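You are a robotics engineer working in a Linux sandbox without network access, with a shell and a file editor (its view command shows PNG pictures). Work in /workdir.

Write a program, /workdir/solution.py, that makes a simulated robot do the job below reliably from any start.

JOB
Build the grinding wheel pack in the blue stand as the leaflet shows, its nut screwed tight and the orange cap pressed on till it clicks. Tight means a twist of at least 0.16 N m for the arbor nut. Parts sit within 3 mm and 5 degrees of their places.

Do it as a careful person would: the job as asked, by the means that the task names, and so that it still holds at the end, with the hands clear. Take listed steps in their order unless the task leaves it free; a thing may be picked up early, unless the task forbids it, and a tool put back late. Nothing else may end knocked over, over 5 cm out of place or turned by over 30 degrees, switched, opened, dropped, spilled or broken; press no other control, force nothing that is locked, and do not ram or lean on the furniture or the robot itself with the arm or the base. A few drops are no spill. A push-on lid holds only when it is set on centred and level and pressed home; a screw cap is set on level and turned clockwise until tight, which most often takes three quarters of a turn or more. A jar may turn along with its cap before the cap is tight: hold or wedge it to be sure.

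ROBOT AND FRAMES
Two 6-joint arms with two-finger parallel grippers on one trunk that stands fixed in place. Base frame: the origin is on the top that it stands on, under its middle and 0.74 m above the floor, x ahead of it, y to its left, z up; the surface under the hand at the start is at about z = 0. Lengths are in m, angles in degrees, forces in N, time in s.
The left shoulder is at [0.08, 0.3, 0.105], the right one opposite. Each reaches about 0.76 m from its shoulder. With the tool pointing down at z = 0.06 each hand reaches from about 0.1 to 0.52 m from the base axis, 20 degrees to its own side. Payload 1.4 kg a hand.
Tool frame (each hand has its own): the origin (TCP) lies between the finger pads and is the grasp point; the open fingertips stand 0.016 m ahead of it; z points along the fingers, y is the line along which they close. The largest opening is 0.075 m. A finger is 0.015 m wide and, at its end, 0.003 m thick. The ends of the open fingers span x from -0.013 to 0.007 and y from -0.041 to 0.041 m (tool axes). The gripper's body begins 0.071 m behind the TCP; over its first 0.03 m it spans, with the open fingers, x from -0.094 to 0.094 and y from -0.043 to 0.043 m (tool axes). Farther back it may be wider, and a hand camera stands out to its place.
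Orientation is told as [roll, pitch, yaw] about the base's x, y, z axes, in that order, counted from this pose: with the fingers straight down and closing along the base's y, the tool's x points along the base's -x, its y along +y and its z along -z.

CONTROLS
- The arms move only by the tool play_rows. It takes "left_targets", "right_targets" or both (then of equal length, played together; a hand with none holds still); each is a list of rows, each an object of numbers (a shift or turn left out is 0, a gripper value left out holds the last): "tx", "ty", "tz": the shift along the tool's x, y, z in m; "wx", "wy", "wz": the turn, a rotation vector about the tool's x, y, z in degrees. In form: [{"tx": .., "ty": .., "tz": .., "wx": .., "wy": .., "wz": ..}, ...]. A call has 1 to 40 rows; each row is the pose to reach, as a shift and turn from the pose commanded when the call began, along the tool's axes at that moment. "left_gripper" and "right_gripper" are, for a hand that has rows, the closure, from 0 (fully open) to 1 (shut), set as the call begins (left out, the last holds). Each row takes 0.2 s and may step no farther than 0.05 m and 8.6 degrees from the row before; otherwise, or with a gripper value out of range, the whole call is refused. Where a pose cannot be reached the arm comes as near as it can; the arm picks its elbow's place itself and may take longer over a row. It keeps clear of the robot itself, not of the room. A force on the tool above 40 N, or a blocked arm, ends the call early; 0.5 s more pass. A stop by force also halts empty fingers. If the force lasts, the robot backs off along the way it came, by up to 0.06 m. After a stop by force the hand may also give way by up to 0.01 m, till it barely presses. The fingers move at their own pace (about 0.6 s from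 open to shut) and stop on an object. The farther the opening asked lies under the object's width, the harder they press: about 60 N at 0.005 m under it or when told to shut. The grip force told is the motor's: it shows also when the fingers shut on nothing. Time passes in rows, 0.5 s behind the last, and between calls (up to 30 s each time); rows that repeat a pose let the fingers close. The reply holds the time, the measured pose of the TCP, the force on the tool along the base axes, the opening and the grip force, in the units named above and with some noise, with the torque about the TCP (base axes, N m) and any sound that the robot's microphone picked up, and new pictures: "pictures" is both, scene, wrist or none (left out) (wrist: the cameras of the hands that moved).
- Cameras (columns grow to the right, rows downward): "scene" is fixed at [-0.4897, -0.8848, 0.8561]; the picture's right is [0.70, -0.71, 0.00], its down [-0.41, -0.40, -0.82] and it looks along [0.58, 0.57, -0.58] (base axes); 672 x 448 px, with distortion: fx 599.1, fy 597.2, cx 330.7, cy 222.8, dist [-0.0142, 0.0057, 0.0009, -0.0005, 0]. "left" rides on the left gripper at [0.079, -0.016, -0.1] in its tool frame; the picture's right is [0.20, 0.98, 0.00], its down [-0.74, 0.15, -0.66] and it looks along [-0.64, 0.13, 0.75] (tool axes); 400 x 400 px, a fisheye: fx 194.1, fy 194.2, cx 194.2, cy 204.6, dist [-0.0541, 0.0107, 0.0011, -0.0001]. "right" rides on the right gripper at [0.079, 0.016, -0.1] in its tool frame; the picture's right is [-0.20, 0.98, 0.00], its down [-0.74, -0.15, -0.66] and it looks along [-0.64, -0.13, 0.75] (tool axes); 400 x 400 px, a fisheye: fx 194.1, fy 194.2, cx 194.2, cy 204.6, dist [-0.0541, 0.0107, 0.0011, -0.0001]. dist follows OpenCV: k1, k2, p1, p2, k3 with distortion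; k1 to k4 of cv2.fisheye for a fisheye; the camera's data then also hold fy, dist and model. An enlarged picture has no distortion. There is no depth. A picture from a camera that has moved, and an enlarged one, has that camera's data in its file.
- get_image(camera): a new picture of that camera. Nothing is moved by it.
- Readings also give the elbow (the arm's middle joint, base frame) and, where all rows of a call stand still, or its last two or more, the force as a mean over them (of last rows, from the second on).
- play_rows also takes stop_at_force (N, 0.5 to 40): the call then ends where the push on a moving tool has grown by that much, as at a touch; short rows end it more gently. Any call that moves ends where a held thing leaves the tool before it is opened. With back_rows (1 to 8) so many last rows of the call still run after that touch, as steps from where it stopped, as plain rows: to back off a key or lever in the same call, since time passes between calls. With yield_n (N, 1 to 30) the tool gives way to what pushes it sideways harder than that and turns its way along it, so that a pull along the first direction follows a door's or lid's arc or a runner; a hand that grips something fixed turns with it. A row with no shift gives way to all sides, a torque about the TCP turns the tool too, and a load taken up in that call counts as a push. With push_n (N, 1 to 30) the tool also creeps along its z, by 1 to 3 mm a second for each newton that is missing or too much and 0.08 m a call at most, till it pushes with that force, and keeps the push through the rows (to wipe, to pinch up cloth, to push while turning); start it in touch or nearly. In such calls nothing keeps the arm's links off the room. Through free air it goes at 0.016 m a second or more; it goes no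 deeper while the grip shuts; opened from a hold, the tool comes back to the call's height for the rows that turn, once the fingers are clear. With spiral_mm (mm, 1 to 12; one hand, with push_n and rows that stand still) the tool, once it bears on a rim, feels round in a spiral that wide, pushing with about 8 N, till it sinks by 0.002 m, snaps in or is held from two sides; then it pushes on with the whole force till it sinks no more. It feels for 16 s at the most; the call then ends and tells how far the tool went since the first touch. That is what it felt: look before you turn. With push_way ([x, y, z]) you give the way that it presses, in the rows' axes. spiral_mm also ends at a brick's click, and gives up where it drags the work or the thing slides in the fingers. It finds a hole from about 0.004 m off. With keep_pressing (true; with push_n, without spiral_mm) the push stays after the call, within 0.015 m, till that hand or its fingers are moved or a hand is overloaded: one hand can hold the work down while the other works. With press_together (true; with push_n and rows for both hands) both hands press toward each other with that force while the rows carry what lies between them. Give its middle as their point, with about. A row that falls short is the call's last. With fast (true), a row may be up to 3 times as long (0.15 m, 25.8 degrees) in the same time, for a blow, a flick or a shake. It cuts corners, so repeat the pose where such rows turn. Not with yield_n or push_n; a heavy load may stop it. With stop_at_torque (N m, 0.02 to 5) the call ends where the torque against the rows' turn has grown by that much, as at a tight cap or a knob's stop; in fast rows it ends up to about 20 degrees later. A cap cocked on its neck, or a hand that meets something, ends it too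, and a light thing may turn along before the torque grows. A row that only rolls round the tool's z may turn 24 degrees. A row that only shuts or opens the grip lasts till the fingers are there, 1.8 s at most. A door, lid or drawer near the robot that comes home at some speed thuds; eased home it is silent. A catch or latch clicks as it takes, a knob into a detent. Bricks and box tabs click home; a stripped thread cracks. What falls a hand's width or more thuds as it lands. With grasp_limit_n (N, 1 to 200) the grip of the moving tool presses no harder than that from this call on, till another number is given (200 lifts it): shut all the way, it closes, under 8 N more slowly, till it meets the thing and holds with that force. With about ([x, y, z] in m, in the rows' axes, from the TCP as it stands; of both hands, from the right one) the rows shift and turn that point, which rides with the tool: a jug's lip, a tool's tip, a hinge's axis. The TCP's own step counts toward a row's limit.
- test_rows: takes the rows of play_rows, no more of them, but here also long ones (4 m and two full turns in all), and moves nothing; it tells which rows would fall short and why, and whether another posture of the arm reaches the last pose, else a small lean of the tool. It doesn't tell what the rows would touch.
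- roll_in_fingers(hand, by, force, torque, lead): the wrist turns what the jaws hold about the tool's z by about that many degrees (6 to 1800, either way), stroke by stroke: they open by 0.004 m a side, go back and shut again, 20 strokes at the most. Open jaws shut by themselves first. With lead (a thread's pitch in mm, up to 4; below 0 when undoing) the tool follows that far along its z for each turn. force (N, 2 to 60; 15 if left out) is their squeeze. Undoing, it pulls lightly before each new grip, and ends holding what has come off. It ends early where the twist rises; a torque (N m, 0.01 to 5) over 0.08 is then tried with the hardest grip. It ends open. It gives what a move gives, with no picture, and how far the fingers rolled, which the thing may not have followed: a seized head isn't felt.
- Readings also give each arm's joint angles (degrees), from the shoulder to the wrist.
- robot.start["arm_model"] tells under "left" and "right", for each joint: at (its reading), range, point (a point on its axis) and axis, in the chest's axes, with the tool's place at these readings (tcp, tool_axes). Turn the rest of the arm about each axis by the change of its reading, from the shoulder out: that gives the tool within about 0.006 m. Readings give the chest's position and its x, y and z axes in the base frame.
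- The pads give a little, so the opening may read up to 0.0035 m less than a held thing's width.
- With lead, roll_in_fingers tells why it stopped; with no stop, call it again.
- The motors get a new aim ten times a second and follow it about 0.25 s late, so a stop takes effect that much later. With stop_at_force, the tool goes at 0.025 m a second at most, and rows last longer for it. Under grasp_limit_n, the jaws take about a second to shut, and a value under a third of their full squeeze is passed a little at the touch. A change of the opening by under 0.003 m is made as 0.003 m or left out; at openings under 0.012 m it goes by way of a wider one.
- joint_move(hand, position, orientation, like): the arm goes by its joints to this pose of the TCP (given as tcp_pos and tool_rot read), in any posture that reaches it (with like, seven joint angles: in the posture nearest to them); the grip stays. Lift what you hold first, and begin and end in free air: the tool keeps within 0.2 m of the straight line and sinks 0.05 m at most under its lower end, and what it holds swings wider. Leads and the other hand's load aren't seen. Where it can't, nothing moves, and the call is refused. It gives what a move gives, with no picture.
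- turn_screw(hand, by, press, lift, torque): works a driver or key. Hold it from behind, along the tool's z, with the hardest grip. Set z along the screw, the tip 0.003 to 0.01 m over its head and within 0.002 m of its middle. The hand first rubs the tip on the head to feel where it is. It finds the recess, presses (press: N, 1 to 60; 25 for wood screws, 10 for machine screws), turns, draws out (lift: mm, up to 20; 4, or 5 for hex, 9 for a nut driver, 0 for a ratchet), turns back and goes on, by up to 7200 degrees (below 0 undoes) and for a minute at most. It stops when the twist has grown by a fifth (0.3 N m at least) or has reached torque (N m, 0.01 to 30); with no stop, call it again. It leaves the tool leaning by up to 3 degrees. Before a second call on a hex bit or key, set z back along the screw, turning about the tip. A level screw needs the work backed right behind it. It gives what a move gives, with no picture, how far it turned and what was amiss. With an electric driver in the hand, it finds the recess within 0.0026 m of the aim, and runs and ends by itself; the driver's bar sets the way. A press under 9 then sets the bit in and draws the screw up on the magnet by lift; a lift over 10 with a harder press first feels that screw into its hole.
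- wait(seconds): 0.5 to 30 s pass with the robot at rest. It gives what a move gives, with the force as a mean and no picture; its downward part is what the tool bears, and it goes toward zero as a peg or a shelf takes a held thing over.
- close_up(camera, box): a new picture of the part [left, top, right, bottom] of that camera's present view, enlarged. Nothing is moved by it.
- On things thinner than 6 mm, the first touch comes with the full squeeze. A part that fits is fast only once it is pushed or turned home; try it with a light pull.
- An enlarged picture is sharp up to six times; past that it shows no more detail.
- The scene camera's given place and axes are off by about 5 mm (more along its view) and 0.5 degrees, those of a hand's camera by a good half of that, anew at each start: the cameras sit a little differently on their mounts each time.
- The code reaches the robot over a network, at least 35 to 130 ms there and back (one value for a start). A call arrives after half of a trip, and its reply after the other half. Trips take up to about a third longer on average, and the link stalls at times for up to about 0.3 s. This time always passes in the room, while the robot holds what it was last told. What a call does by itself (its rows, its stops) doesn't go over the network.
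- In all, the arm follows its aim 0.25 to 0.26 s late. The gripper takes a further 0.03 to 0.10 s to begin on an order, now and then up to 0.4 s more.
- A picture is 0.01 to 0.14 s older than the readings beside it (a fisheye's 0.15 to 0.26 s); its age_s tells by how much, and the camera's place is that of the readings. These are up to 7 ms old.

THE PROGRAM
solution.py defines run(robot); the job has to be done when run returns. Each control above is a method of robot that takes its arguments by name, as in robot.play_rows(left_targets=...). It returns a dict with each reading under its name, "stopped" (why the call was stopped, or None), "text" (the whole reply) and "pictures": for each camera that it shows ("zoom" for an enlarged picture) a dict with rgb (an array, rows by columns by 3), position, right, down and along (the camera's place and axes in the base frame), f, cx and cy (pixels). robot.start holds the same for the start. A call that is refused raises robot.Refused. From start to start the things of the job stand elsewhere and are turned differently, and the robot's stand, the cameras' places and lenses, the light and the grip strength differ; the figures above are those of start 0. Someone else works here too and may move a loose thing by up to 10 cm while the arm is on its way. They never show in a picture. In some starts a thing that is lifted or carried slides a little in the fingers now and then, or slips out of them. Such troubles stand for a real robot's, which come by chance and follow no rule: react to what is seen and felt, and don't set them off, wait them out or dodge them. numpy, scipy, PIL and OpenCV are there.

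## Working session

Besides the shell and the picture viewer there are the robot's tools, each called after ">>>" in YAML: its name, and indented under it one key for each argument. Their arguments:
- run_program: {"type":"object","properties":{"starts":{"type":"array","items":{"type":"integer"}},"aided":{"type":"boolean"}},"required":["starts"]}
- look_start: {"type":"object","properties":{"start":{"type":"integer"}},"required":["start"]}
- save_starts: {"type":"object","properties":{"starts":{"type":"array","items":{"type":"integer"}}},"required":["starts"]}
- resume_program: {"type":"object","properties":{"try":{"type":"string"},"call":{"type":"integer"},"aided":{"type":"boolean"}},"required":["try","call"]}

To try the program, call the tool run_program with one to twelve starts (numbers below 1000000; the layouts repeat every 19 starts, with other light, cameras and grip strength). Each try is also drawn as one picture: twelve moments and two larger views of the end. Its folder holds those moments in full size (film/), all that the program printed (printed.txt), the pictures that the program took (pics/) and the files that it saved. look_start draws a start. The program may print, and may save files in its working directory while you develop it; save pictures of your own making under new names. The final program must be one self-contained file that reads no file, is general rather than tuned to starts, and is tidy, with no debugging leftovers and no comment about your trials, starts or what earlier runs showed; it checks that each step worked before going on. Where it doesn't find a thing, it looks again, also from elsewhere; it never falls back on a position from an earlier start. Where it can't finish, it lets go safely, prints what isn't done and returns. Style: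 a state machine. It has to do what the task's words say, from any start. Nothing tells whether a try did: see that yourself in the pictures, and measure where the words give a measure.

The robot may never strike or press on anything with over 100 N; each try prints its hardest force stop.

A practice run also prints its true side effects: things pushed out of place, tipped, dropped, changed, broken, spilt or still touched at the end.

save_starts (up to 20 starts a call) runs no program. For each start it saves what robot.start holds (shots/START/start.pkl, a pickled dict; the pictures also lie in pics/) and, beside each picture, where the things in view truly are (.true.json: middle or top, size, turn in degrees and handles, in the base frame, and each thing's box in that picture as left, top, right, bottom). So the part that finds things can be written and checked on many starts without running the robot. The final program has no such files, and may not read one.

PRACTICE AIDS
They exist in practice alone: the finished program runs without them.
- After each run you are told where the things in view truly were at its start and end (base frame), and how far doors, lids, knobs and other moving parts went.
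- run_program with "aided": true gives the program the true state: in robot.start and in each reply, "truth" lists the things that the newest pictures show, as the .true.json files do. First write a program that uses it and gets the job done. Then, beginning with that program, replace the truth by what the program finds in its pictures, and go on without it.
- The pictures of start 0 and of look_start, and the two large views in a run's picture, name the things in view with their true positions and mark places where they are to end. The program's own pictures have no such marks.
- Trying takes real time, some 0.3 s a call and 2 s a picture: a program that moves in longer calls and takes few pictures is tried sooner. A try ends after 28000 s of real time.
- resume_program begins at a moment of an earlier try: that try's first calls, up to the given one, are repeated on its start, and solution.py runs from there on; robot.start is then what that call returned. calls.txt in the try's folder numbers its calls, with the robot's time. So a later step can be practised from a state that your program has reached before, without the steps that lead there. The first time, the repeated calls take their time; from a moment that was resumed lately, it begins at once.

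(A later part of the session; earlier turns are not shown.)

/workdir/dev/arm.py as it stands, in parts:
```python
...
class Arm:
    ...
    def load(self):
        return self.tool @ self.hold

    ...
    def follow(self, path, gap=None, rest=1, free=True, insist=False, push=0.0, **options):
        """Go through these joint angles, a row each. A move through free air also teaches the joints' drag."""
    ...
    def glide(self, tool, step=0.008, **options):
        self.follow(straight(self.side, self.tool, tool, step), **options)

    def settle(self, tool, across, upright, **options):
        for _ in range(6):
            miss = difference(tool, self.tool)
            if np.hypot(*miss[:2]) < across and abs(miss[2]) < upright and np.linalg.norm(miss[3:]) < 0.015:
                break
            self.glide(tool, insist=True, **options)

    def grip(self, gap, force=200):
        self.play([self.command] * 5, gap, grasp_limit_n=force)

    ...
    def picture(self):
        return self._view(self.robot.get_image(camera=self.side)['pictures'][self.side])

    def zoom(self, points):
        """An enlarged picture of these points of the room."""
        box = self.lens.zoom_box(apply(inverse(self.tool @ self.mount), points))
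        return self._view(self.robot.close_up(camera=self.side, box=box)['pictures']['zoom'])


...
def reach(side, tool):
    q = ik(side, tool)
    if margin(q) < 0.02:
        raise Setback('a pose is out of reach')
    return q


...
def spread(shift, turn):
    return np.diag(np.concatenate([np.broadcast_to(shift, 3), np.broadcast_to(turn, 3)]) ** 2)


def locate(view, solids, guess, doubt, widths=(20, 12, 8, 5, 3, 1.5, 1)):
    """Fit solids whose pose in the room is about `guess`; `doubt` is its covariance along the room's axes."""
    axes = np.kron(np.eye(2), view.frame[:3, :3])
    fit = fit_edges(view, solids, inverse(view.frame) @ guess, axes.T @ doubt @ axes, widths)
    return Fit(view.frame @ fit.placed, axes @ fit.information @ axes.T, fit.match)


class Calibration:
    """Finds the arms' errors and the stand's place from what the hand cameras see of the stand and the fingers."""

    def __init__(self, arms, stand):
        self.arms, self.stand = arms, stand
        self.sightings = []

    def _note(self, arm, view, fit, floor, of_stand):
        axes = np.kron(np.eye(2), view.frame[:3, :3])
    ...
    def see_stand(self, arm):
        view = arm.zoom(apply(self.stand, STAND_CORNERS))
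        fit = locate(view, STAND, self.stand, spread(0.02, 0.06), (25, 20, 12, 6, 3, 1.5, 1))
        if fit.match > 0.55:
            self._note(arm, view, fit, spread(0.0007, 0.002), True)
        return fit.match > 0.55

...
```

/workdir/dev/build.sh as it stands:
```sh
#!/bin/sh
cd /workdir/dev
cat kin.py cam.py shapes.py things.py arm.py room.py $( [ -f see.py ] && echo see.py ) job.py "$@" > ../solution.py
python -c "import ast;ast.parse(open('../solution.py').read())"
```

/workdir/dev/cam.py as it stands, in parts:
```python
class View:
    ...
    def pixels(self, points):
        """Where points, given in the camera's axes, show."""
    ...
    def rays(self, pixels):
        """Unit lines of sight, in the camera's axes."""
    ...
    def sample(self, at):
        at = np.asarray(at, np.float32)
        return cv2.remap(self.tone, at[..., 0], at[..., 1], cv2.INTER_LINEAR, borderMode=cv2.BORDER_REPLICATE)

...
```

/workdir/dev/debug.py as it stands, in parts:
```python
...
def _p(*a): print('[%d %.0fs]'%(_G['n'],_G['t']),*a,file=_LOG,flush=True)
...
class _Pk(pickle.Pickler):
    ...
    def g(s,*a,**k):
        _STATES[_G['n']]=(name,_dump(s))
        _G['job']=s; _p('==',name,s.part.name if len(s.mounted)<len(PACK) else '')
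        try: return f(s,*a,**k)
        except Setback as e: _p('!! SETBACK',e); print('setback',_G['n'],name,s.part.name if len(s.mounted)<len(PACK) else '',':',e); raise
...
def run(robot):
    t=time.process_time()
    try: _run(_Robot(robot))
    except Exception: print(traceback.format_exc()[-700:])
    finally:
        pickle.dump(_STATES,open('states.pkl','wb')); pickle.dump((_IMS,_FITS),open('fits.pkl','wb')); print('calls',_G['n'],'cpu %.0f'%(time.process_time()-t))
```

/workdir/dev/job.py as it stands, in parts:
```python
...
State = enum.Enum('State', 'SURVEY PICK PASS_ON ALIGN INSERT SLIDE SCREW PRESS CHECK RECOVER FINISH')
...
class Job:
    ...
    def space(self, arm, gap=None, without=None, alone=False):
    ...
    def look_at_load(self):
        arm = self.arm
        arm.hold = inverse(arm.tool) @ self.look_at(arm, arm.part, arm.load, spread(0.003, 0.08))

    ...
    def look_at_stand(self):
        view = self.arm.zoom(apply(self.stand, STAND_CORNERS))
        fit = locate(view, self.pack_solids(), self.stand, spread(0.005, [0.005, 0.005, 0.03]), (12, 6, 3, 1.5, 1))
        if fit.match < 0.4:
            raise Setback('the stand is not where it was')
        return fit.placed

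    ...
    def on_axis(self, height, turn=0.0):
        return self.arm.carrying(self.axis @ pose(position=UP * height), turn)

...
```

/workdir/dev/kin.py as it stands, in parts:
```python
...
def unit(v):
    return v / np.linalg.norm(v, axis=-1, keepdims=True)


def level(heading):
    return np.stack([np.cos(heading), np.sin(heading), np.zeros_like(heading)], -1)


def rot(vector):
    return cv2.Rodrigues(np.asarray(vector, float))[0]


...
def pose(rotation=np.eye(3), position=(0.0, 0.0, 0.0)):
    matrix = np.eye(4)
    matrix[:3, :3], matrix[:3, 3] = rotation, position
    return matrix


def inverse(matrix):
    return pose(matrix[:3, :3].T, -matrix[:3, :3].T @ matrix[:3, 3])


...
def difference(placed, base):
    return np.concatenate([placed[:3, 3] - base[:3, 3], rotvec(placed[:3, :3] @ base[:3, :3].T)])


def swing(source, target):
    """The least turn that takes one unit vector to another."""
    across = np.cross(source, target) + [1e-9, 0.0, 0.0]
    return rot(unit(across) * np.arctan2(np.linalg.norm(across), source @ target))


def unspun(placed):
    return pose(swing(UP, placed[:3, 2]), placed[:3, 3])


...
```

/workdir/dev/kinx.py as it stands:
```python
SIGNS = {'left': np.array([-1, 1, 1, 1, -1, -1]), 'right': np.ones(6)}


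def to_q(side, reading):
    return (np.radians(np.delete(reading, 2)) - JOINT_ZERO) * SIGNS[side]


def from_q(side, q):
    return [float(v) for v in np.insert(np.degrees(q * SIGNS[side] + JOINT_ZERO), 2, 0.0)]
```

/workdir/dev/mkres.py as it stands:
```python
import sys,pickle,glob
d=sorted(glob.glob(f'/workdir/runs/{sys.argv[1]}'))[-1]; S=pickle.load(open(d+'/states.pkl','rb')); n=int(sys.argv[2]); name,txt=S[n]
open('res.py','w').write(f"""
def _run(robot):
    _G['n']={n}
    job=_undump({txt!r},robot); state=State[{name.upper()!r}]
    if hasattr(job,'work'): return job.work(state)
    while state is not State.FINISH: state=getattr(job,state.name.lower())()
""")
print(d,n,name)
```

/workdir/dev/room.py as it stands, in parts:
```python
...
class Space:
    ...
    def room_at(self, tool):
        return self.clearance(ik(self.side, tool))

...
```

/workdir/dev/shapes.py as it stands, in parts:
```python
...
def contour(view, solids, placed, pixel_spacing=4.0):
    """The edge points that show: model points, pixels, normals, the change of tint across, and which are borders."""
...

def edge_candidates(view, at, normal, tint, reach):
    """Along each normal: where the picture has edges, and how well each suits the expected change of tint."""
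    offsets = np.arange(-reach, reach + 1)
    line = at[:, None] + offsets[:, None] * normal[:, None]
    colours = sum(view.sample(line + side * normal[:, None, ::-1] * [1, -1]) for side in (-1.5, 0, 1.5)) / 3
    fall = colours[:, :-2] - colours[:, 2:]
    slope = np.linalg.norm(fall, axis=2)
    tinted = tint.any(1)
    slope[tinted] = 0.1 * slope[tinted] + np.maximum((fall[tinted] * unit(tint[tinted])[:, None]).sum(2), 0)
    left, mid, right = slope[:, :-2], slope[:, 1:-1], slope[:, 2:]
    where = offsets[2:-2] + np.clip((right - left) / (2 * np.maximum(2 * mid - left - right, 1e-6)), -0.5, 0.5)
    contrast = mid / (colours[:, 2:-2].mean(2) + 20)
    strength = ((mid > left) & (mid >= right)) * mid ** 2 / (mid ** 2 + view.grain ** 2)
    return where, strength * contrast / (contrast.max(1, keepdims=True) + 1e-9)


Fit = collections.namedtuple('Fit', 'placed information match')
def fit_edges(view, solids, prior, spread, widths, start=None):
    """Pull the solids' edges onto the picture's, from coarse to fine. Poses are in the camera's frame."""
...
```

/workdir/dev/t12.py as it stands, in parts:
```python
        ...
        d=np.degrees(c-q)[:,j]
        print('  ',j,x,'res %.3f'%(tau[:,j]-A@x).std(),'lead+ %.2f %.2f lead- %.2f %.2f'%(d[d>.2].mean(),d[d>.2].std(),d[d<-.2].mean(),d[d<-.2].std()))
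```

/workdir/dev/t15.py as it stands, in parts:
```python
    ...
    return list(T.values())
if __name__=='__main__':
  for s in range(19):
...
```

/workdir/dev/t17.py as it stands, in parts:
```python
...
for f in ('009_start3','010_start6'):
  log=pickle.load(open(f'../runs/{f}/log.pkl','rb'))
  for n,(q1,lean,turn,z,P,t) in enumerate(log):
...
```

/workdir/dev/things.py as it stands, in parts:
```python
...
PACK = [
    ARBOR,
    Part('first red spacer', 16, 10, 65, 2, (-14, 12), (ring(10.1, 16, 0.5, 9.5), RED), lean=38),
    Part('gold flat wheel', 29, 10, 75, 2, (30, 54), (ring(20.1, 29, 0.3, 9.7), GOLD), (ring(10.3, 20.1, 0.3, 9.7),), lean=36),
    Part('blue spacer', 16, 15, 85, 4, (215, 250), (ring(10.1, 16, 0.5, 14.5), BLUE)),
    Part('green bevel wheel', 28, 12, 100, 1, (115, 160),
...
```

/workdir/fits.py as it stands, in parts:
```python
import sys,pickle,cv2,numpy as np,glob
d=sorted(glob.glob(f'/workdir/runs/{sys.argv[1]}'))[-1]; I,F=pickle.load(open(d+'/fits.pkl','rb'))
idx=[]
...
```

View /tmp/a.png

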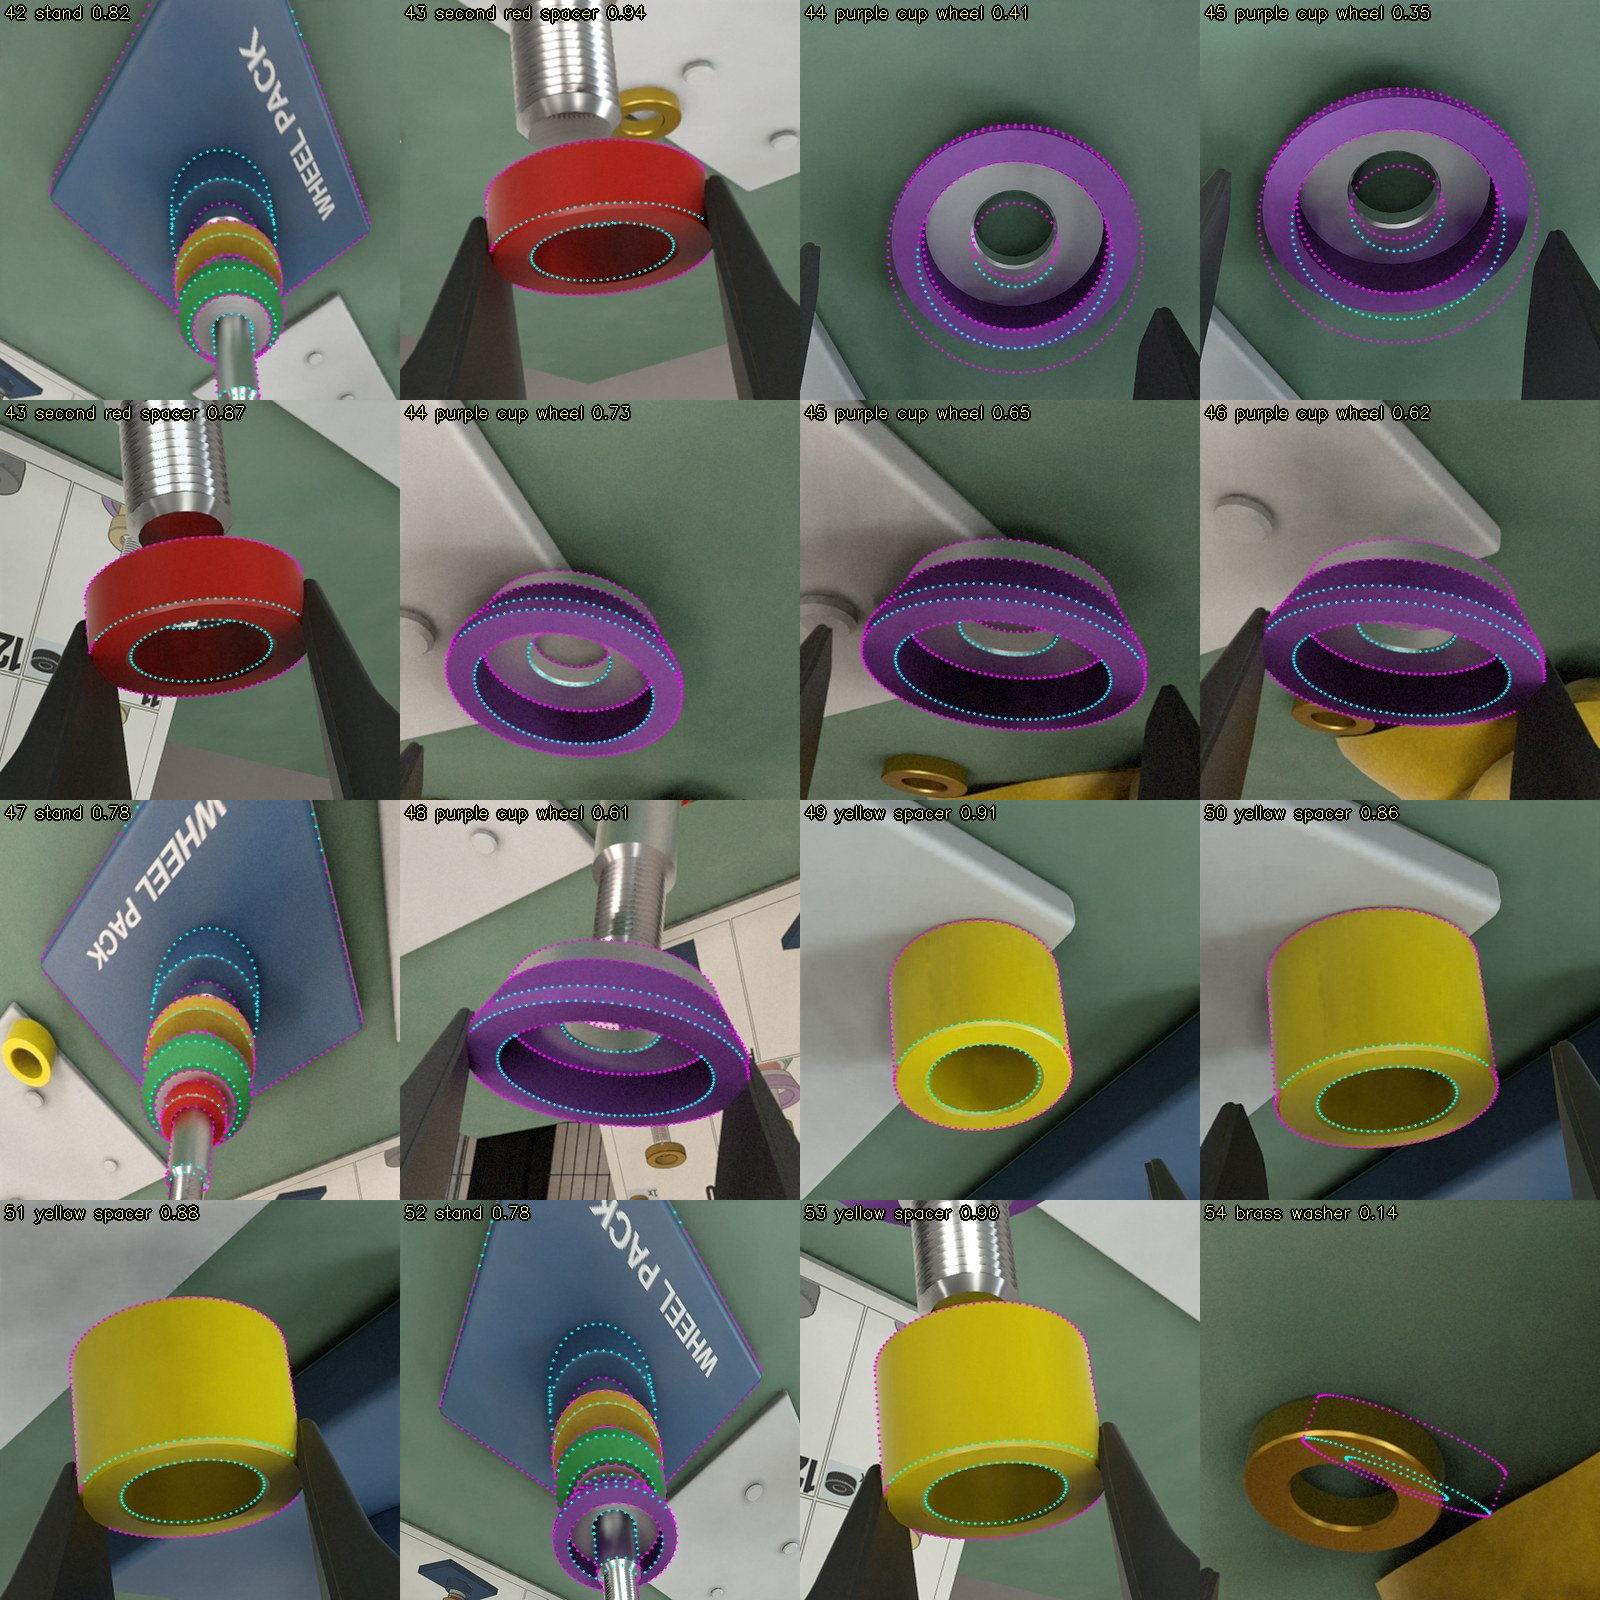

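```bash
cd /workdir/dev; ls ../runs/012_start15/pics | tail -5; cat ../runs/012_start15/pics/$(ls ../runs/012_start15/pics | grep -v true | grep json | tail -1); tail -3 ../runs/012_start15/calls.txt | cut -c1-200
cat >> shapes.py <<'E'


def slide_over(view, solids, placed, span):
    """Slide the solids' borders over the picture, up to `span` metres: the best contrast met, and the pose there."""
    _, at, normal, tint, border = contour(view, solids, placed, 9.0)
    if border.sum() < 8:
        return 0.0, placed
    at, normal, tint = at[border], normal[border], tint[border]
    stride = max(2.0, np.ptp(at, axis=0).mean() / 30)
    count = int(min(span / np.linalg.norm(placed[:3, 3]) * view.focal[0] / stride, 20)) + 1
    shifts = stride * np.array(list(itertools.product(range(-count, count + 1), repeat=2)))
    before, after = (view.sample(shifts[:, None] + at + side * stride * normal) for side in (-1, 1))
    fall = (before - after) / ((before + after).mean(2, keepdims=True) / 2 + 20)
    contrast = np.where(tint.any(1), (fall * unit(tint + 1e-9)).sum(2), np.linalg.norm(fall, axis=2))
    scores = (contrast / (np.abs(contrast) + 0.25)).mean(1)
    sight = view.rays(view.pixels(placed[:3, 3]) + shifts[scores.argmax()])
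    return float(scores.max()), pose(swing(unit(placed[:3, 3]), sight)) @ placed
E
python - <<'E'
s=open('arm.py').read()
a=s.index("def locate("); b=s.index("class Calibration")
s=s[:a]+'''def locate(view, solids, guess, doubt, widths=(10, 6, 3, 1.5, 1)):
    """Fit solids whose pose in the room is about `guess`; `doubt` is its covariance along the room's axes."""
    axes, into_view = np.kron(np.eye(2), view.frame[:3, :3]), inverse(view.frame)
    tilts = [np.zeros(3), *(0.38 * level(np.arange(8) * np.pi / 4) if doubt[3, 3] > 0.04 else [])]
    starts = sorted((slide_over(view, solids, into_view @ guess @ pose(rot(tilt)), 3 * np.sqrt(doubt[0, 0])) for tilt in tilts),
                    key=lambda start: -start[0])
    fit = max((fit_edges(view, solids, into_view @ guess, axes.T @ doubt @ axes, widths, start) for _, start in starts[:3]),
              key=lambda fit: fit.match)
    return Fit(view.frame @ fit.placed, axes @ fit.information @ axes.T, fit.match)


'''+s[b:]
s=s.replace("spread(0.02, 0.06), (25, 20, 12, 6, 3, 1.5, 1))","spread(0.02, 0.06), (20, 12, 6, 3, 1.5, 1))")
open('arm.py','w').write(s)
E
cat > t20.py <<'E'
from util import *
import time
def replay(pat):
  for d in sorted(glob.glob('../runs/'+pat)):
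    I,F=pickle.load(open(d+'/fits.pkl','rb'))
    zs=sorted(glob.glob(d+'/pics/*zoom.png')); ns=sorted({f['n'] for f in F})
    for k,f in enumerate(F):
        z=glob.glob(d+'/pics/%03d_zoom*.png'%f['n'])
        if z:
            v=load(z[0]); v.frame=f['frame']; yield d,k,f,v
if __name__=='__main__':
  for d,k,f,v in replay('012*'):
    p=[p for p in PACK if p.name==f['name']]
    if not p: continue
    t=time.time(); g=locate(v,p[0].solids,f['guess'],f['doubt'])
    df=difference(unspun(g.placed),unspun(f['fit'][0]))*([1e3]*3+[57.3]*3)
    if abs(df).max()>.5: print(d[-7:],k,f['name'],'%.2f %.2f'%(f['fit'][2],g.match),df,'%.2f'%(time.time()-t))
E
python t20.py
```

```text
225_zoom.png
226_zoom.json
226_zoom.png
235_zoom.json
235_zoom.png
{"position": [0.2522, 0.379, 0.1003], "right": [-0.6464, 0.7477, -0.1525], "down": [0.1965, 0.3562, 0.9136], "along": [0.7373, 0.5605, -0.3771], "f": 805.5, "cx": 183.4, "cy": 519.4, "age_s": 0.208}197 378.1 s play_rows
198 381.3 s play_rows
199 381.4 s close_up
start15 20 first red spacer 0.65 0.18 [-4.64  3.13 -3.68 -0.53 -2.01 -0.  ] 0.01
start15 30 blue spacer 0.77 0.17 [-0.35 -4.04 -6.48  4.55 -2.47  0.01] 0.02
start15 31 blue spacer 0.89 0.34 [-0.52 -4.19  6.95  1.96 13.28  0.04] 0.02
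start15 35 green bevel wheel 0.87 0.09 [ 7.4  -4.55  4.68 -1.81  2.39 -0.  ] 0.03
start15 38 green bevel wheel 0.82 0.17 [ 5.82  2.49  3.49 -1.38  0.48  0.  ] 0.06
start15 41 second red spacer 0.91 0.11 [-1.51 -3.44 -0.76  4.61 -3.26  0.02] 0.01
start15 48 purple cup wheel 0.61 0.12 [ 6.8   1.58 -3.08 -3.7   3.93  0.01] 0.05
_start3 14 arbor 0.60 0.00 [-7.02 -4.1   3.39  0.34 -0.03 -0.  ] 0.00
_start3 20 first red spacer 0.85 0.00 [ 0.27 -0.68 -0.72 -0.12  0.19 -0.  ] 0.00
_start3 39 second red spacer 0.92 0.22 [  6.72  -2.22   1.75 -17.28  -6.88   3.22] 0.13
_start3 45 purple cup wheel 0.35 0.20 [-6.89  3.95 -2.92 -0.56  3.69  0.37] 0.05
```

```bash
cd /workdir/dev; python - <<'E'
s=open('t20.py').read()
s=s.replace("""zs=sorted(glob.glob(d+'/pics/*zoom.png')); ns=sorted({f['n'] for f in F})""","""zs=sorted(glob.glob(d+'/pics/*zoom.png'),key=lambda z:int(os.path.basename(z).split('_')[0])); ns=[int(l.split()[0]) for l in open(d+'/calls.txt') if 'close_up' in l]; Z=dict(zip(ns[-len(zs):],zs)); print(d,len(zs),len(ns))""")
s=s.replace("z=glob.glob(d+'/pics/%03d_zoom*.png'%f['n'])","z=Z.get(f['n'])").replace("load(z[0])","load(z)")
open('t20.py','w').write(s)
E
python t20.py
```

```text
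../runs/012_start15 55 55
start15 14 arbor 0.68 0.65 [ 2.26 -0.44  0.   -0.15 -0.78 -0.  ] 0.02
start15 18 arbor 0.47 0.71 [-0.89  0.66  0.09  1.35  1.71  0.  ] 0.02
start15 21 first red spacer 0.93 0.73 [ 0.53 -0.08 -0.21 -0.02 -0.13 -0.  ] 0.04
start15 44 purple cup wheel 0.73 0.25 [ -3.06  -3.53   0.36 -11.28   9.95  -0.01] 0.20
start15 54 brass washer 0.14 0.62 [ 13.09  -5.81   1.91   3.39 -33.35  -0.06] 0.17
../runs/012_start3 46 46
_start3 44 purple cup wheel 0.41 0.42 [-0.56  1.62 -2.84  2.4   2.91  0.32] 0.20
```

```bash
cd /workdir/dev; python - <<'E'
s=open('shapes.py').read()
s=s.replace("""    contrast = np.where(tint.any(1), (fall * unit(tint + 1e-9)).sum(2), np.linalg.norm(fall, axis=2))
""","""    hued = np.ptp(tint, axis=1) > 0
    fall[:, hued] = (chroma(before) - chroma(after))[:, hued]
    contrast = np.where(tint.any(1), (fall * unit(tint + 1e-9)).sum(2), 0.5 * np.linalg.norm(fall, axis=2))
""")
s=s.replace("def edge_candidates(view, at, normal, tint, reach):","def chroma(colours):\n    return (colours - colours.mean(-1, keepdims=True)) / (colours.mean(-1, keepdims=True) + 10)\n\n\ndef edge_candidates(view, at, normal, tint, reach):")
s=s.replace("""    contrast = mid / (colours[:, 2:-2].mean(2) + 20)
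""","""    contrast = mid / (colours[:, 2:-2].mean(2) + 20)
    hued = np.ptp(tint, axis=1) > 0
    hue = (chroma(colours[hued]) * unit(tint[hued])[:, None]).sum(2)
    contrast[hued] = 0.3 * contrast[hued] + np.maximum(hue[:, :-4] - hue[:, 4:], 0)
""")
open('shapes.py','w').write(s)
s=open('t20.py').read()
s=s.replace("if abs(df).max()>.5:","if abs(df).max()>.5 or abs(g.match-f['fit'][2])>.1:")
open('t20.py','w').write(s)
E
python t20.py
```

```text
../runs/012_start15 55 55
start15 14 arbor 0.68 0.65 [ 2.26 -0.44  0.   -0.15 -0.78 -0.  ] 0.02
start15 18 arbor 0.47 0.71 [-0.89  0.66  0.09  1.35  1.71  0.  ] 0.03
start15 21 first red spacer 0.93 0.73 [ 0.53 -0.08 -0.21 -0.01 -0.13 -0.  ] 0.03
start15 23 first red spacer 0.83 0.69 [ 0.31  0.31 -0.18  0.07 -0.09 -0.  ] 0.03
start15 31 blue spacer 0.89 0.67 [ 0.15  0.08 -0.09  0.   -0.03 -0.  ] 0.03
start15 33 blue spacer 0.87 0.65 [ 0.1   0.1  -0.08  0.02 -0.02  0.  ] 0.03
start15 41 second red spacer 0.91 0.71 [ 0.08 -0.2  -0.11 -0.08  0.01 -0.  ] 0.03
start15 43 second red spacer 0.87 0.69 [ 0.05  0.05 -0.04 -0.01 -0.03  0.  ] 0.05
start15 51 yellow spacer 0.88 0.72 [ 0.08  0.06 -0.07  0.01 -0.   -0.  ] 0.03
start15 53 yellow spacer 0.90 0.74 [ 0.06  0.06 -0.06  0.02  0.02 -0.  ] 0.03
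start15 54 brass washer 0.14 0.61 [ 13.09  -5.82   1.92   3.4  -33.35  -0.06] 0.21
../runs/012_start3 46 46
_start3 21 first red spacer 0.82 0.70 [ 0.19  0.09 -0.08  0.01 -0.03  0.  ] 0.03
_start3 23 first red spacer 0.91 0.73 [ 0.19  0.28 -0.14  0.04 -0.04 -0.  ] 0.03
_start3 31 blue spacer 0.91 0.67 [ 0.21  0.16 -0.13  0.04 -0.03 -0.  ] 0.03
_start3 33 blue spacer 0.90 0.65 [ 0.16  0.23 -0.13  0.08  0.   -0.  ] 0.03
_start3 41 second red spacer 0.88 0.67 [ 0.36  0.07 -0.39  0.02 -0.15 -0.  ] 0.03
_start3 43 second red spacer 0.94 0.70 [ 0.23  0.31 -0.18  0.08 -0.07 -0.  ] 0.03
_start3 44 purple cup wheel 0.41 0.72 [ -0.26  -1.67  -6.81 -10.71   2.12   0.06] 0.25
_start3 45 purple cup wheel 0.35 0.27 [-1.3  -0.07 -3.14 -3.52  4.84  0.42] 0.05
```

```bash
cd /workdir/dev; sed -i 's/except Exception: print(traceback.format_exc()\[-700:\])/except Setback: pass\n    except Exception: print(traceback.format_exc()[-700:])/' debug.py; ./build.sh debug.py shim.py
```

```text
(no output)
```

>>> run_program:
  starts: [15]
  aided: true

```text
start 15: the program ran to its end; ended at 440 s after 231 calls; force stops 0; side effects: arbor nut is still touched; picture: runs/013_start15/film.png
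truly, at the start (base frame, m): arbor stand middle [0.297, 0.033, 0.023], turned -88.0 degrees; grinding arbor middle [0.363, -0.295, 0.087], turned -90.0 degrees; red spacer middle [0.458, -0.275, 0.005], turned -28.0 degrees; gold flat wheel middle [0.289, 0.206, 0.013], turned -168.0 degrees; blue spacer middle [0.282, -0.185, 0.016], turned -101.0 degrees; green bevel wheel middle [0.354, 0.338, 0.014], turned -92.0 degrees; red spacer middle [0.227, -0.415, 0.005], turned -70.0 degrees; purple cup wheel middle [0.232, 0.361, 0.017], turned -21.0 degrees; yellow spacer middle [0.254, -0.088, 0.019], turned 14.0 degrees; brass washer middle [0.357, 0.454, 0.004], turned 174.0 degrees; arbor nut middle [0.527, 0.308, 0.006], turned 37.0 degrees; thread cap middle [0.087, -0.138, 0.008], turned -150.0 degrees; wheel board middle [0.309, 0.254, 0.007], turned -92.0 degrees; spacer board middle [0.32, -0.21, 0.015], turned -90.0 degrees; duster middle [0.286, 0.542, 0.023], its own corners [[0.331, 0.58, 0.001], [0.387, 0.484, 0.002], [0.283, 0.556, 0.058], [0.262, 0.645, 0.001]], 23% lying open; leaflet middle [0.574, 0.04, 0.133], turned -90.0 degrees
truly, at the end (base frame, m): arbor stand middle [0.297, 0.033, 0.023], turned -88.0 degrees; grinding arbor middle [0.297, 0.033, 0.103], turned -36.0 degrees; red spacer middle [0.297, 0.033, 0.07], turned 24.0 degrees; gold flat wheel middle [0.297, 0.033, 0.08], turned 165.0 degrees; blue spacer middle [0.297, 0.033, 0.093], turned -73.0 degrees; green bevel wheel middle [0.297, 0.033, 0.106], turned -146.0 degrees; red spacer middle [0.297, 0.033, 0.117], turned 40.0 degrees; purple cup wheel middle [0.297, 0.033, 0.131], turned -108.0 degrees; yellow spacer middle [0.297, 0.033, 0.139], turned 20.0 degrees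; brass washer middle [0.297, 0.033, 0.154], turned 100.0 degrees; arbor nut middle [0.297, 0.033, 0.195], turned 48.0 degrees; thread cap middle [0.087, -0.138, 0.008], turned -150.0 degrees; leaflet middle [0.574, 0.04, 0.133], turned -90.0 degrees; wheel board middle [0.309, 0.254, 0.007], turned -92.0 degrees; spacer board middle [0.32, -0.21, 0.015], turned -90.0 degrees
calls 231 cpu 18
```

```bash
cd /workdir; tail -24 runs/013_start15/log.txt | cut -c1-190; python - <<'E'
import pickle,cv2,numpy as np
I,F=pickle.load(open(f'/workdir/runs/013_start15/fits.pkl','rb')); ims=[cv2.imdecode(i,1) for i in I[-6:]]
cv2.imwrite('/tmp/a.png',np.vstack([np.hstack(ims[i:i+3]) for i in range(0,6,3)]))
E
```

```text
[214 407s]     move l 2 miss [ 0.  -0.3 -1.8  0.2  0.4  0.4] lead [-0.  -1.9  1.3 -1.8 -1.2 -0.8] F [ 5.  -4.1  3.5] T [0.07, 0.12, -0.09] z 200.2
[215 410s]     move l 7 miss [ 0.8 -0.5 -2.7  0.6  0.2  0.1] lead [-0.4 -2.   1.4 -1.9 -0.8  1. ] F [ 4.4 -4.4  3.3] T [0.01, 0.16, 0.05] z 179.3
[216 411s]     move l 3 miss [ 0.8  0.1 -0.3  0.2 -0.1 -0.2] lead [ 0.3 -1.5  1.3 -1.8  1.1  0.7] F [ 4.3 -5.2  3.7] T [0.12, 0.05, 0.11] z 167.7
[217 413s]     grip (np.float64(0.052),) gap 51.8 0.1
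[217 413s] == check brass washer
[218 415s]     move l 4 miss [-0.3  0.1 -0.   0.   0.  -0.4] lead [ 0.   1.  -1.4  1.5  0.8 -1.3] F [-4.6  4.6 -5.4] T [-0.01, -0.19, 0.02] z 214.4
[218 415s] == pick arbor nut
[218 415s]   grasp left turn -70 lean 24 lift 0.0 True
[219 422s]     move l 26 miss [ 3.4  1.3  3.1  0.3 -0.9  0.1] lead [ 0.6  1.5 -1.  -1.3  1.2  1. ] F [-8.4 -1.7 -1.6] T [0.01, 0.1, 0.04] z 57.6
[220 422s]   fit#59 arbor nut m 0.54 at [538.3 302.2  -0.5] tilt 0.7 moved [11.3 -5.8 -0.5 -0.6 -0.3  1.9] | vs truth [11.2 -5.7 -0.5] tilt 0
[220 422s]   grasp left turn -60 lean 30 lift 0.0 True
[221 424s]     move l 3 miss [-0.6 -1.3 -3.7 -0.   0.5  0. ] lead [ 0.7 -2.2  1.1 -1.4  1.1 -0.9] F [9.7 2.1 0.9] T [0.08, 0.1, -0.04] z 50.1
[222 426s]     move l 4 miss [ 0.4  0.1 -0.2 -0.1  0.1  0.2] lead [ 0.6  1.3  1.4 -1.6  1.   0.8] F [ 0.8 -0.7  2.8] T [0.04, 0.14, 0.1] z 23.6
[223 426s]   fit#60 arbor nut m 0.58 at [538.4 302.5  -0.4] tilt 0.7 moved [ 0.2  0.3  0.  -0.1  0.1  0.4] | vs truth [11.4 -5.4 -0.4] tilt 0
[224 428s]     move l 1 miss [-0.2 -0.1 -0.4  0.1  0.   0.1] lead [ 0.7  1.4  1.2 -1.4  1.1  1.2] F [ 1.1 -0.9  2.4] T [0.02, 0.16, 0.07] z 19.5
[225 430s]     grip (0.0,) gap 38.8 54.0
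[226 432s]     move l 4 miss [-3.5  0.5 -7.1 -0.1  1.2 -0.3] lead [ 0.1 -2.6 -1.4  1.1  0.1  0.6] F [-1.4 -1.5 -4.4] T [0.01, -0.07, 0.09] z 37.7
[227 432s]   fit#61 arbor nut m 0.81 at [534.4 302.9  17.8] tilt 1.2 moved [ 0.1  0.2 -0.3  0.2 -0.1  0.4] | vs truth [11.5 -5.  -0.2] tilt 2
[227 432s] == align arbor nut
[228 439s]     move l 26 miss [ 1.1  1.7 -5.3  0.6  0.8  0.2] lead [-0.9 -1.9  0.9 -1.6 -1.1 -0.9] F [ 5.7 -4.   4. ] T [0.07, 0.07, -0.11] z 213.6
[229 440s]     move l 1 miss [ 0.2  0.8 -4.3  0.6  0.8 -0. ] lead [-0.9 -2.   1.  -2.  -1.4 -1.2] F [ 4.3 -3.8  1.9] T [0.05, 0.11, -0.08] z 208.7
[230 440s]   fit#62 stand m 0.73 at [301.   29.9  -0.9] tilt 0.3 moved [ 0.2 -0.9 -0.9 -0.3  0.1 -0.1] 
[231 440s]   fit#63 arbor nut m 0.59 at [299.7  32.8 189.4] tilt 2.0 moved [-1.   1.   0.7  0.4  0.9  0.4] | vs truth [ 2.9 -0.3  0.4] tilt 1
[231 440s] == screw arbor nut
```

View /tmp/a.png

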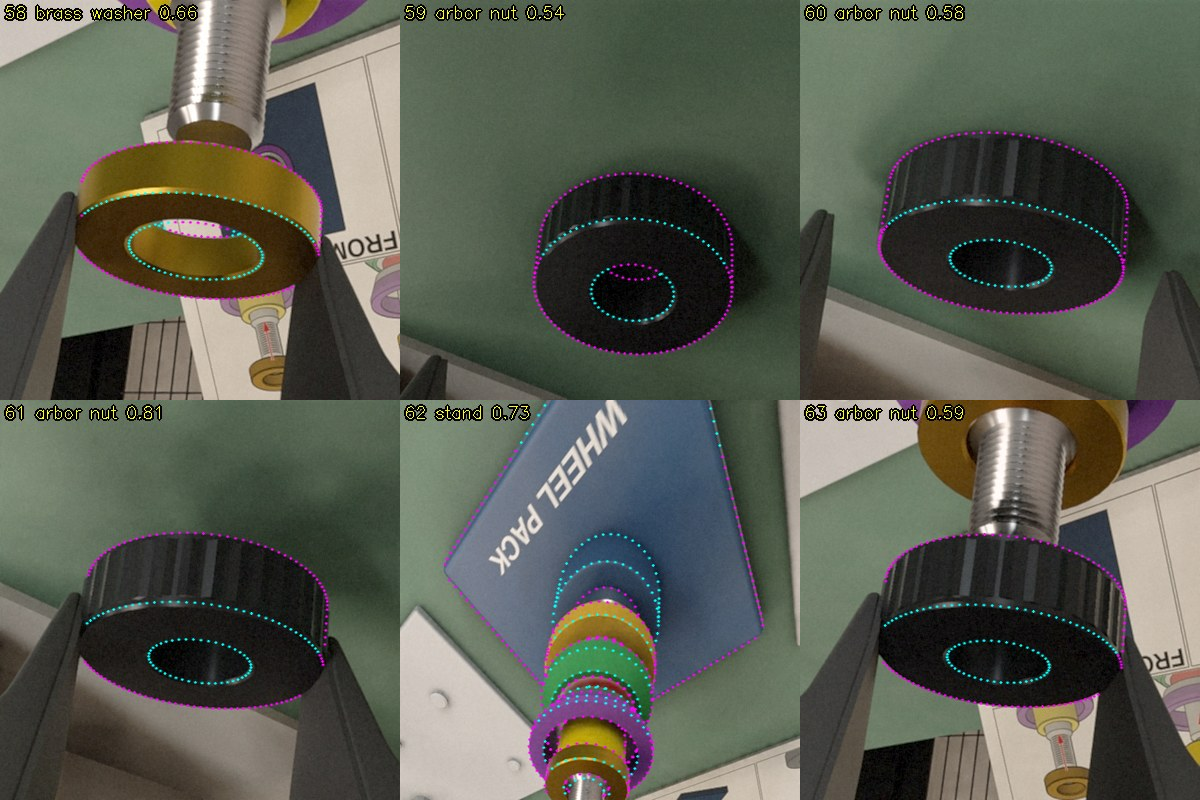

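```bash
cd /workdir/dev; python mkres.py '013*' 231; cat > x1.py <<'E'

def _tr(tag=''):
    T=_G['truth']; f=lambda n:'%s %s y%s t%s'%(n[-5:],T[n][0]['centre'],T[n][0]['yaw'],T[n][0]['tilt'])
    _p('  TRUTH',tag,f('arbor nut'),f('grinding arbor'),f('arbor stand'))
def _turn(s,z,a,b,push=0.,pitch=0.0,**k):
    n=int(abs(a-b)/6)+1
    s.arm.follow([reach(s.arm.side,s.on_axis(z+pitch*(t-a)/360,np.radians(t))) for t in np.linspace(a,b,n+1)[1:]],push=push,**k)
def _screw(s):
    arm=s.arm
    ok=[t for t in range(-100,101,5) if s.space(arm,alone=True).room_at(s.on_axis(.186,np.radians(t)))>0]; _p('range',ok)
    hi,lo=min(55,ok[-1]),max(-55,ok[0])
    _turn(s,.192,0,hi); s.axis=s.look_at_stand(); s.look_at_load()
    arm.settle(s.on_axis(.185,np.radians(hi)),.001,.002); _tr('hover')
    for z in (.180,.177,.174):
        arm.glide(s.on_axis(z,np.radians(hi)),.002,free=False); _tr('z %s -> %.1f'%(z,s.load_height*1000))
    s.look_at_load(); z=s.load_height
    ts=np.linspace(hi,lo,5)
    for a,b in zip(ts,ts[1:]):
        _turn(s,z,a,b,push=3,free=False); _tr('turn %s -> %.1f'%(b,s.load_height*1000))
    s.look_at_load()
    arm.grip(.054); _tr('open'); arm.picture(); _tr('open')
    return State.FINISH
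Job.screw=_screw
E
./build.sh debug.py shim.py x1.py res.py
```

```text
/workdir/runs/013_start15 231 screw
```

>>> resume_program:
  try: "013_start15"
  call: 231
  aided: true

```text
start 15: the program ran to its end; ended at 469 s after 20 calls; force stops 0; side effects: none; picture: runs/014_start15/film.png
truly, at the start (base frame, m): arbor stand middle [0.297, 0.033, 0.023], turned -88.0 degrees; grinding arbor middle [0.363, -0.295, 0.087], turned -90.0 degrees; red spacer middle [0.458, -0.275, 0.005], turned -28.0 degrees; gold flat wheel middle [0.289, 0.206, 0.013], turned -168.0 degrees; blue spacer middle [0.282, -0.185, 0.016], turned -101.0 degrees; green bevel wheel middle [0.354, 0.338, 0.014], turned -92.0 degrees; red spacer middle [0.227, -0.415, 0.005], turned -70.0 degrees; purple cup wheel middle [0.232, 0.361, 0.017], turned -21.0 degrees; yellow spacer middle [0.254, -0.088, 0.019], turned 14.0 degrees; brass washer middle [0.357, 0.454, 0.004], turned 174.0 degrees; arbor nut middle [0.527, 0.308, 0.006], turned 37.0 degrees; thread cap middle [0.087, -0.138, 0.008], turned -150.0 degrees; wheel board middle [0.309, 0.254, 0.007], turned -92.0 degrees; spacer board middle [0.32, -0.21, 0.015], turned -90.0 degrees; duster middle [0.286, 0.542, 0.023], its own corners [[0.331, 0.58, 0.001], [0.387, 0.484, 0.002], [0.283, 0.556, 0.058], [0.262, 0.645, 0.001]], 23% lying open; leaflet middle [0.574, 0.04, 0.133], turned -90.0 degrees
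truly, at the end (base frame, m): arbor stand middle [0.297, 0.033, 0.023], turned -88.0 degrees; grinding arbor middle [0.297, 0.033, 0.103], turned -37.0 degrees; gold flat wheel middle [0.297, 0.033, 0.08], turned 164.0 degrees; green bevel wheel middle [0.297, 0.033, 0.106], turned -148.0 degrees; red spacer middle [0.297, 0.034, 0.117], turned 38.0 degrees; purple cup wheel middle [0.297, 0.033, 0.131], turned -109.0 degrees; yellow spacer middle [0.297, 0.034, 0.139], turned 19.0 degrees; brass washer middle [0.297, 0.033, 0.154], turned 99.0 degrees; arbor nut middle [0.297, 0.033, 0.173], turned -6.0 degrees; thread cap middle [0.087, -0.138, 0.008], turned -150.0 degrees; wheel board middle [0.309, 0.254, 0.007], turned -92.0 degrees; leaflet middle [0.574, 0.04, 0.133], turned -90.0 degrees; spacer board middle [0.32, -0.21, 0.015], turned -90.0 degrees
calls 251 cpu 1
```

```bash
cd /workdir; cat $(ls -d runs/* | tail -1)/log.txt | cut -c1-200
```

```text
[231 0s] range [-65, -60, -55, -50, -45, -40, -35, -30, -25, -20, -15, -10, -5, 0, 5, 10, 15, 20, 25, 30, 35, 40, 45, 50, 55, 60]
[232 444s]     move l 10 miss [-2.   1.7 -2.3  0.5  0.2 -0.1] lead [-0.7  1.4 -2.   1.6 -1.2 -1.1] F [-2.5  6.2 -6.8] T [-0.12, 0.04, -0.07] z 208.0
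[233 444s]   fit#0 stand m 0.78 at [301.6  30.3  -0.8] tilt 0.3 moved [ 0.9 -0.5 -0.8 -0.3 -0.1  0.2] 
[234 444s]   fit#1 arbor nut m 0.73 at [300.7  33.  188. ] tilt 0.8 moved [ 1.4  0.2 -0.8  0.4 -0.9 -0. ] | vs truth [ 3.6 -1.1 -0. ] tilt 1
[235 446s]     move l 1 miss [ 1.7 -0.9 -2.8 -0.1  0.3  0.4] lead [ 0.4 -1.4  1.  -1.5  0.8 -0.9] F [ 2.5 -4.5  3.3] T [0.16, 0.05, -0.07] z 201.4
[236 447s]     move l 1 miss [ 0.  -1.3 -2.8  0.4  0.3 -0.4] lead [-0.6 -1.9  0.6  1.2 -1.3  0.6] F [ 3.9 -4.6  0.4] T [-0.15, 0.03, 0.03] z 201.4
[237 448s]     move l 1 miss [-0.8  2.8 -1.3  0.7  0.4  0.2] lead [ 0.1 -1.9 -0.7  0.9 -1.2 -0.9] F [ 1.1 -3.1 -1.7] T [-0.05, 0.01, -0.05] z 202.9
[238 450s]     move l 1 miss [ 0.1 -1.5  1.1 -0.4 -0.2  0.1] lead [-0.6 -1.8 -1.5 -1.4 -0.3 -0.1] F [ 1.3 -1.1 -3.1] T [0.09, 0.09, 0.0] z 205.3
[239 451s]     move l 1 miss [ 3.2  0.6  1.2 -0.2 -0.4  0.2] lead [ 0.1 -1.  -0.5  1.4 -0.1  0.5] F [ 1.1 -4.4  0.9] T [-0.04, -0.07, 0.07] z 205.4
[240 453s]     move l 1 miss [-0.3  0.3  0.8  0.1 -0.  -0. ] lead [-0.6 -0.5  0.7  1.1  1.  -0.9] F [ 2.  -1.5  1.5] T [0.02, -0.1, -0.02] z 205.0
[240 453s]   TRUTH hover r nut [0.297, 0.033, 0.191] y103.0 t0 arbor [0.297, 0.033, 0.103] y-36.0 t0 stand [0.297, 0.033, 0.023] y-88.0 t0
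[241 455s]     move l 3 miss [-0.9  0.7 -0.7  0.   0.2  0.1] lead [-0.  -1.4  0.8 -1.6  0.8 -0.6] F [ 3.3 -6.   4.7] T [0.1, 0.07, -0.02] z 198.5
[241 455s]   TRUTH z 0.18 -> 179.3 r nut [0.297, 0.033, 0.185] y103.0 t0 arbor [0.297, 0.033, 0.103] y-36.0 t0 stand [0.297, 0.033, 0.023] y-88.0 t0
[242 456s]     move l 2 miss [-0.3  0.2 -3.6  0.3  0.3  0. ] lead [-0.4 -1.6  0.4 -1.2 -1.   0.5] F [ 3.2 -5.8  2.6] T [0.04, 0.11, 0.03] z 192.6
[242 456s]   TRUTH z 0.177 -> 173.4 r nut [0.297, 0.033, 0.179] y103.0 t0 arbor [0.297, 0.033, 0.103] y-36.0 t0 stand [0.297, 0.033, 0.023] y-88.0 t0
[243 458s]     move l 1 miss [-0.3 -0.1 -1.5  0.3  0.2  0. ] lead [-0.6 -1.7  1.  -1.7 -1.3  0.7] F [ 3.1 -5.1  2.8] T [0.02, 0.13, 0.02] z 191.7
[243 458s]   TRUTH z 0.174 -> 172.5 r nut [0.297, 0.033, 0.178] y103.0 t0 arbor [0.297, 0.033, 0.103] y-36.0 t0 stand [0.297, 0.033, 0.023] y-88.0 t0
[244 458s]   fit#2 arbor nut m 0.70 at [301.   31.1 171.7] tilt 0.1 moved [ 0.   0.   0.   0.  -0.1 -0. ] | vs truth [ 4.  -1.9 -0.3] tilt 0
[245 460s]     move l 5 miss [ 0.1  0.3 -4.   0.5  0.4  0.7] lead [ 0.3 -1.2  1.6 -0.4  1.6  1.3] F [ 2.4 -5.5  4.8] T [0.0, -0.1, 0.11] z 187.7
[245 460s]   TRUTH turn 27.5 -> 168.5 r nut [0.297, 0.033, 0.174] y76.0 t0 arbor [0.297, 0.033, 0.103] y-37.0 t0 stand [0.297, 0.033, 0.023] y-88.0 t0
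[246 462s]     move l 5 miss [ 0.2  0.3 -4.1  0.4  0.3  0.7] lead [ 0.4 -0.9  1.2  0.2  1.4  1.3] F [ 4.1 -4.5  6.4] T [0.04, 0.1, 0.14] z 187.6
[246 462s]   TRUTH turn 0.0 -> 168.4 r nut [0.297, 0.033, 0.174] y49.0 t0 arbor [0.297, 0.033, 0.103] y-37.0 t0 stand [0.297, 0.033, 0.023] y-88.0 t0
[247 464s]     move l 5 miss [ 0.3  0.8 -4.1  0.6  0.4  0.3] lead [ 0.3  1.5 -1.2  2.4  0.8  0.8] F [-6.5  1.8 -4.5] T [0.08, -0.07, 0.12] z 187.6
[247 464s]   TRUTH turn -27.5 -> 168.4 r nut [0.297, 0.033, 0.174] y21.0 t0 arbor [0.297, 0.033, 0.103] y-37.0 t0 stand [0.297, 0.033, 0.023] y-88.0 t0
[248 467s]     move l 5 miss [ 0.4  0.2 -4.2  0.9  0.3  0. ] lead [ 0.5  1.4 -1.   1.8  0.7  0.7] F [-6.3  2.2 -4.4] T [-0.12, -0.2, 0.12] z 187.4
[248 467s]   TRUTH turn -55.0 -> 168.2 r nut [0.297, 0.033, 0.173] y-6.0 t0 arbor [0.297, 0.033, 0.103] y-37.0 t0 stand [0.297, 0.033, 0.023] y-88.0 t0
[249 467s]   fit#3 arbor nut m 0.69 at [301.7  31.7 167.4] tilt 0.6 moved [-0.   0.1  0.1 -1.1  0.2  0. ] | vs truth [ 4.7 -1.2  0.4] tilt 0
[250 469s]     grip (0.054,) gap 53.8 0.0
[250 469s]   TRUTH open r nut [0.297, 0.033, 0.173] y-6.0 t0 arbor [0.297, 0.033, 0.103] y-37.0 t0 stand [0.297, 0.033, 0.023] y-88.0 t0
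[251 469s]   TRUTH open r nut [0.297, 0.033, 0.173] y-6.0 t0 arbor [0.297, 0.033, 0.103] y-37.0 t0 stand [0.297, 0.033, 0.023] y-88.0 t0
```

```bash
cd /workdir/dev; python - <<'E'
s=open('x1.py').read()
a=s.index("    for z in (.180")
s=s[:a]+'''    arm.glide(s.on_axis(.168,np.radians(hi)),.002,free=False); _tr()
    global _p
    P=_p
    for k in range(30):
        _p=lambda *a: P(*a) if 'move' not in a[0] and 'grip' not in a[0] else 0
        z=s.load_height
        if _G['truth']['arbor nut'][0]['centre'][2]<.1655:
            _p=P; y0=_G['truth']['grinding arbor'][0]['yaw']; ts=np.linspace(hi,lo,15); done=0
            for a,b in zip(ts,ts[1:]):
                _turn(s,z,a,b,push=0,free=False); _tr('turn %.0f -> %.1f'%(b,s.load_height*1000))
                done+=abs(_G['truth']['grinding arbor'][0]['yaw']-y0)>5 or abs(arm.reply[arm.side+'_wrist_torque'][2])>.3
                if done>=3: return State.FINISH
        else: _turn(s,z,hi,lo,push=2,free=False); _tr('stroke %s -> %.1f T %s'%(k,s.load_height*1000,arm.reply[arm.side+'_wrist_torque']))
        arm.grip(.054); _turn(s,z,lo,hi); arm.settle(s.on_axis(z-.0005,np.radians(hi)),.0015,.0015); arm.grip(0); s.look_at_load()
    return State.FINISH
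Job.screw=_screw
'''
open('x1.py','w').write(s)
E
./build.sh debug.py shim.py x1.py res.py
```

```text
(no output)
```

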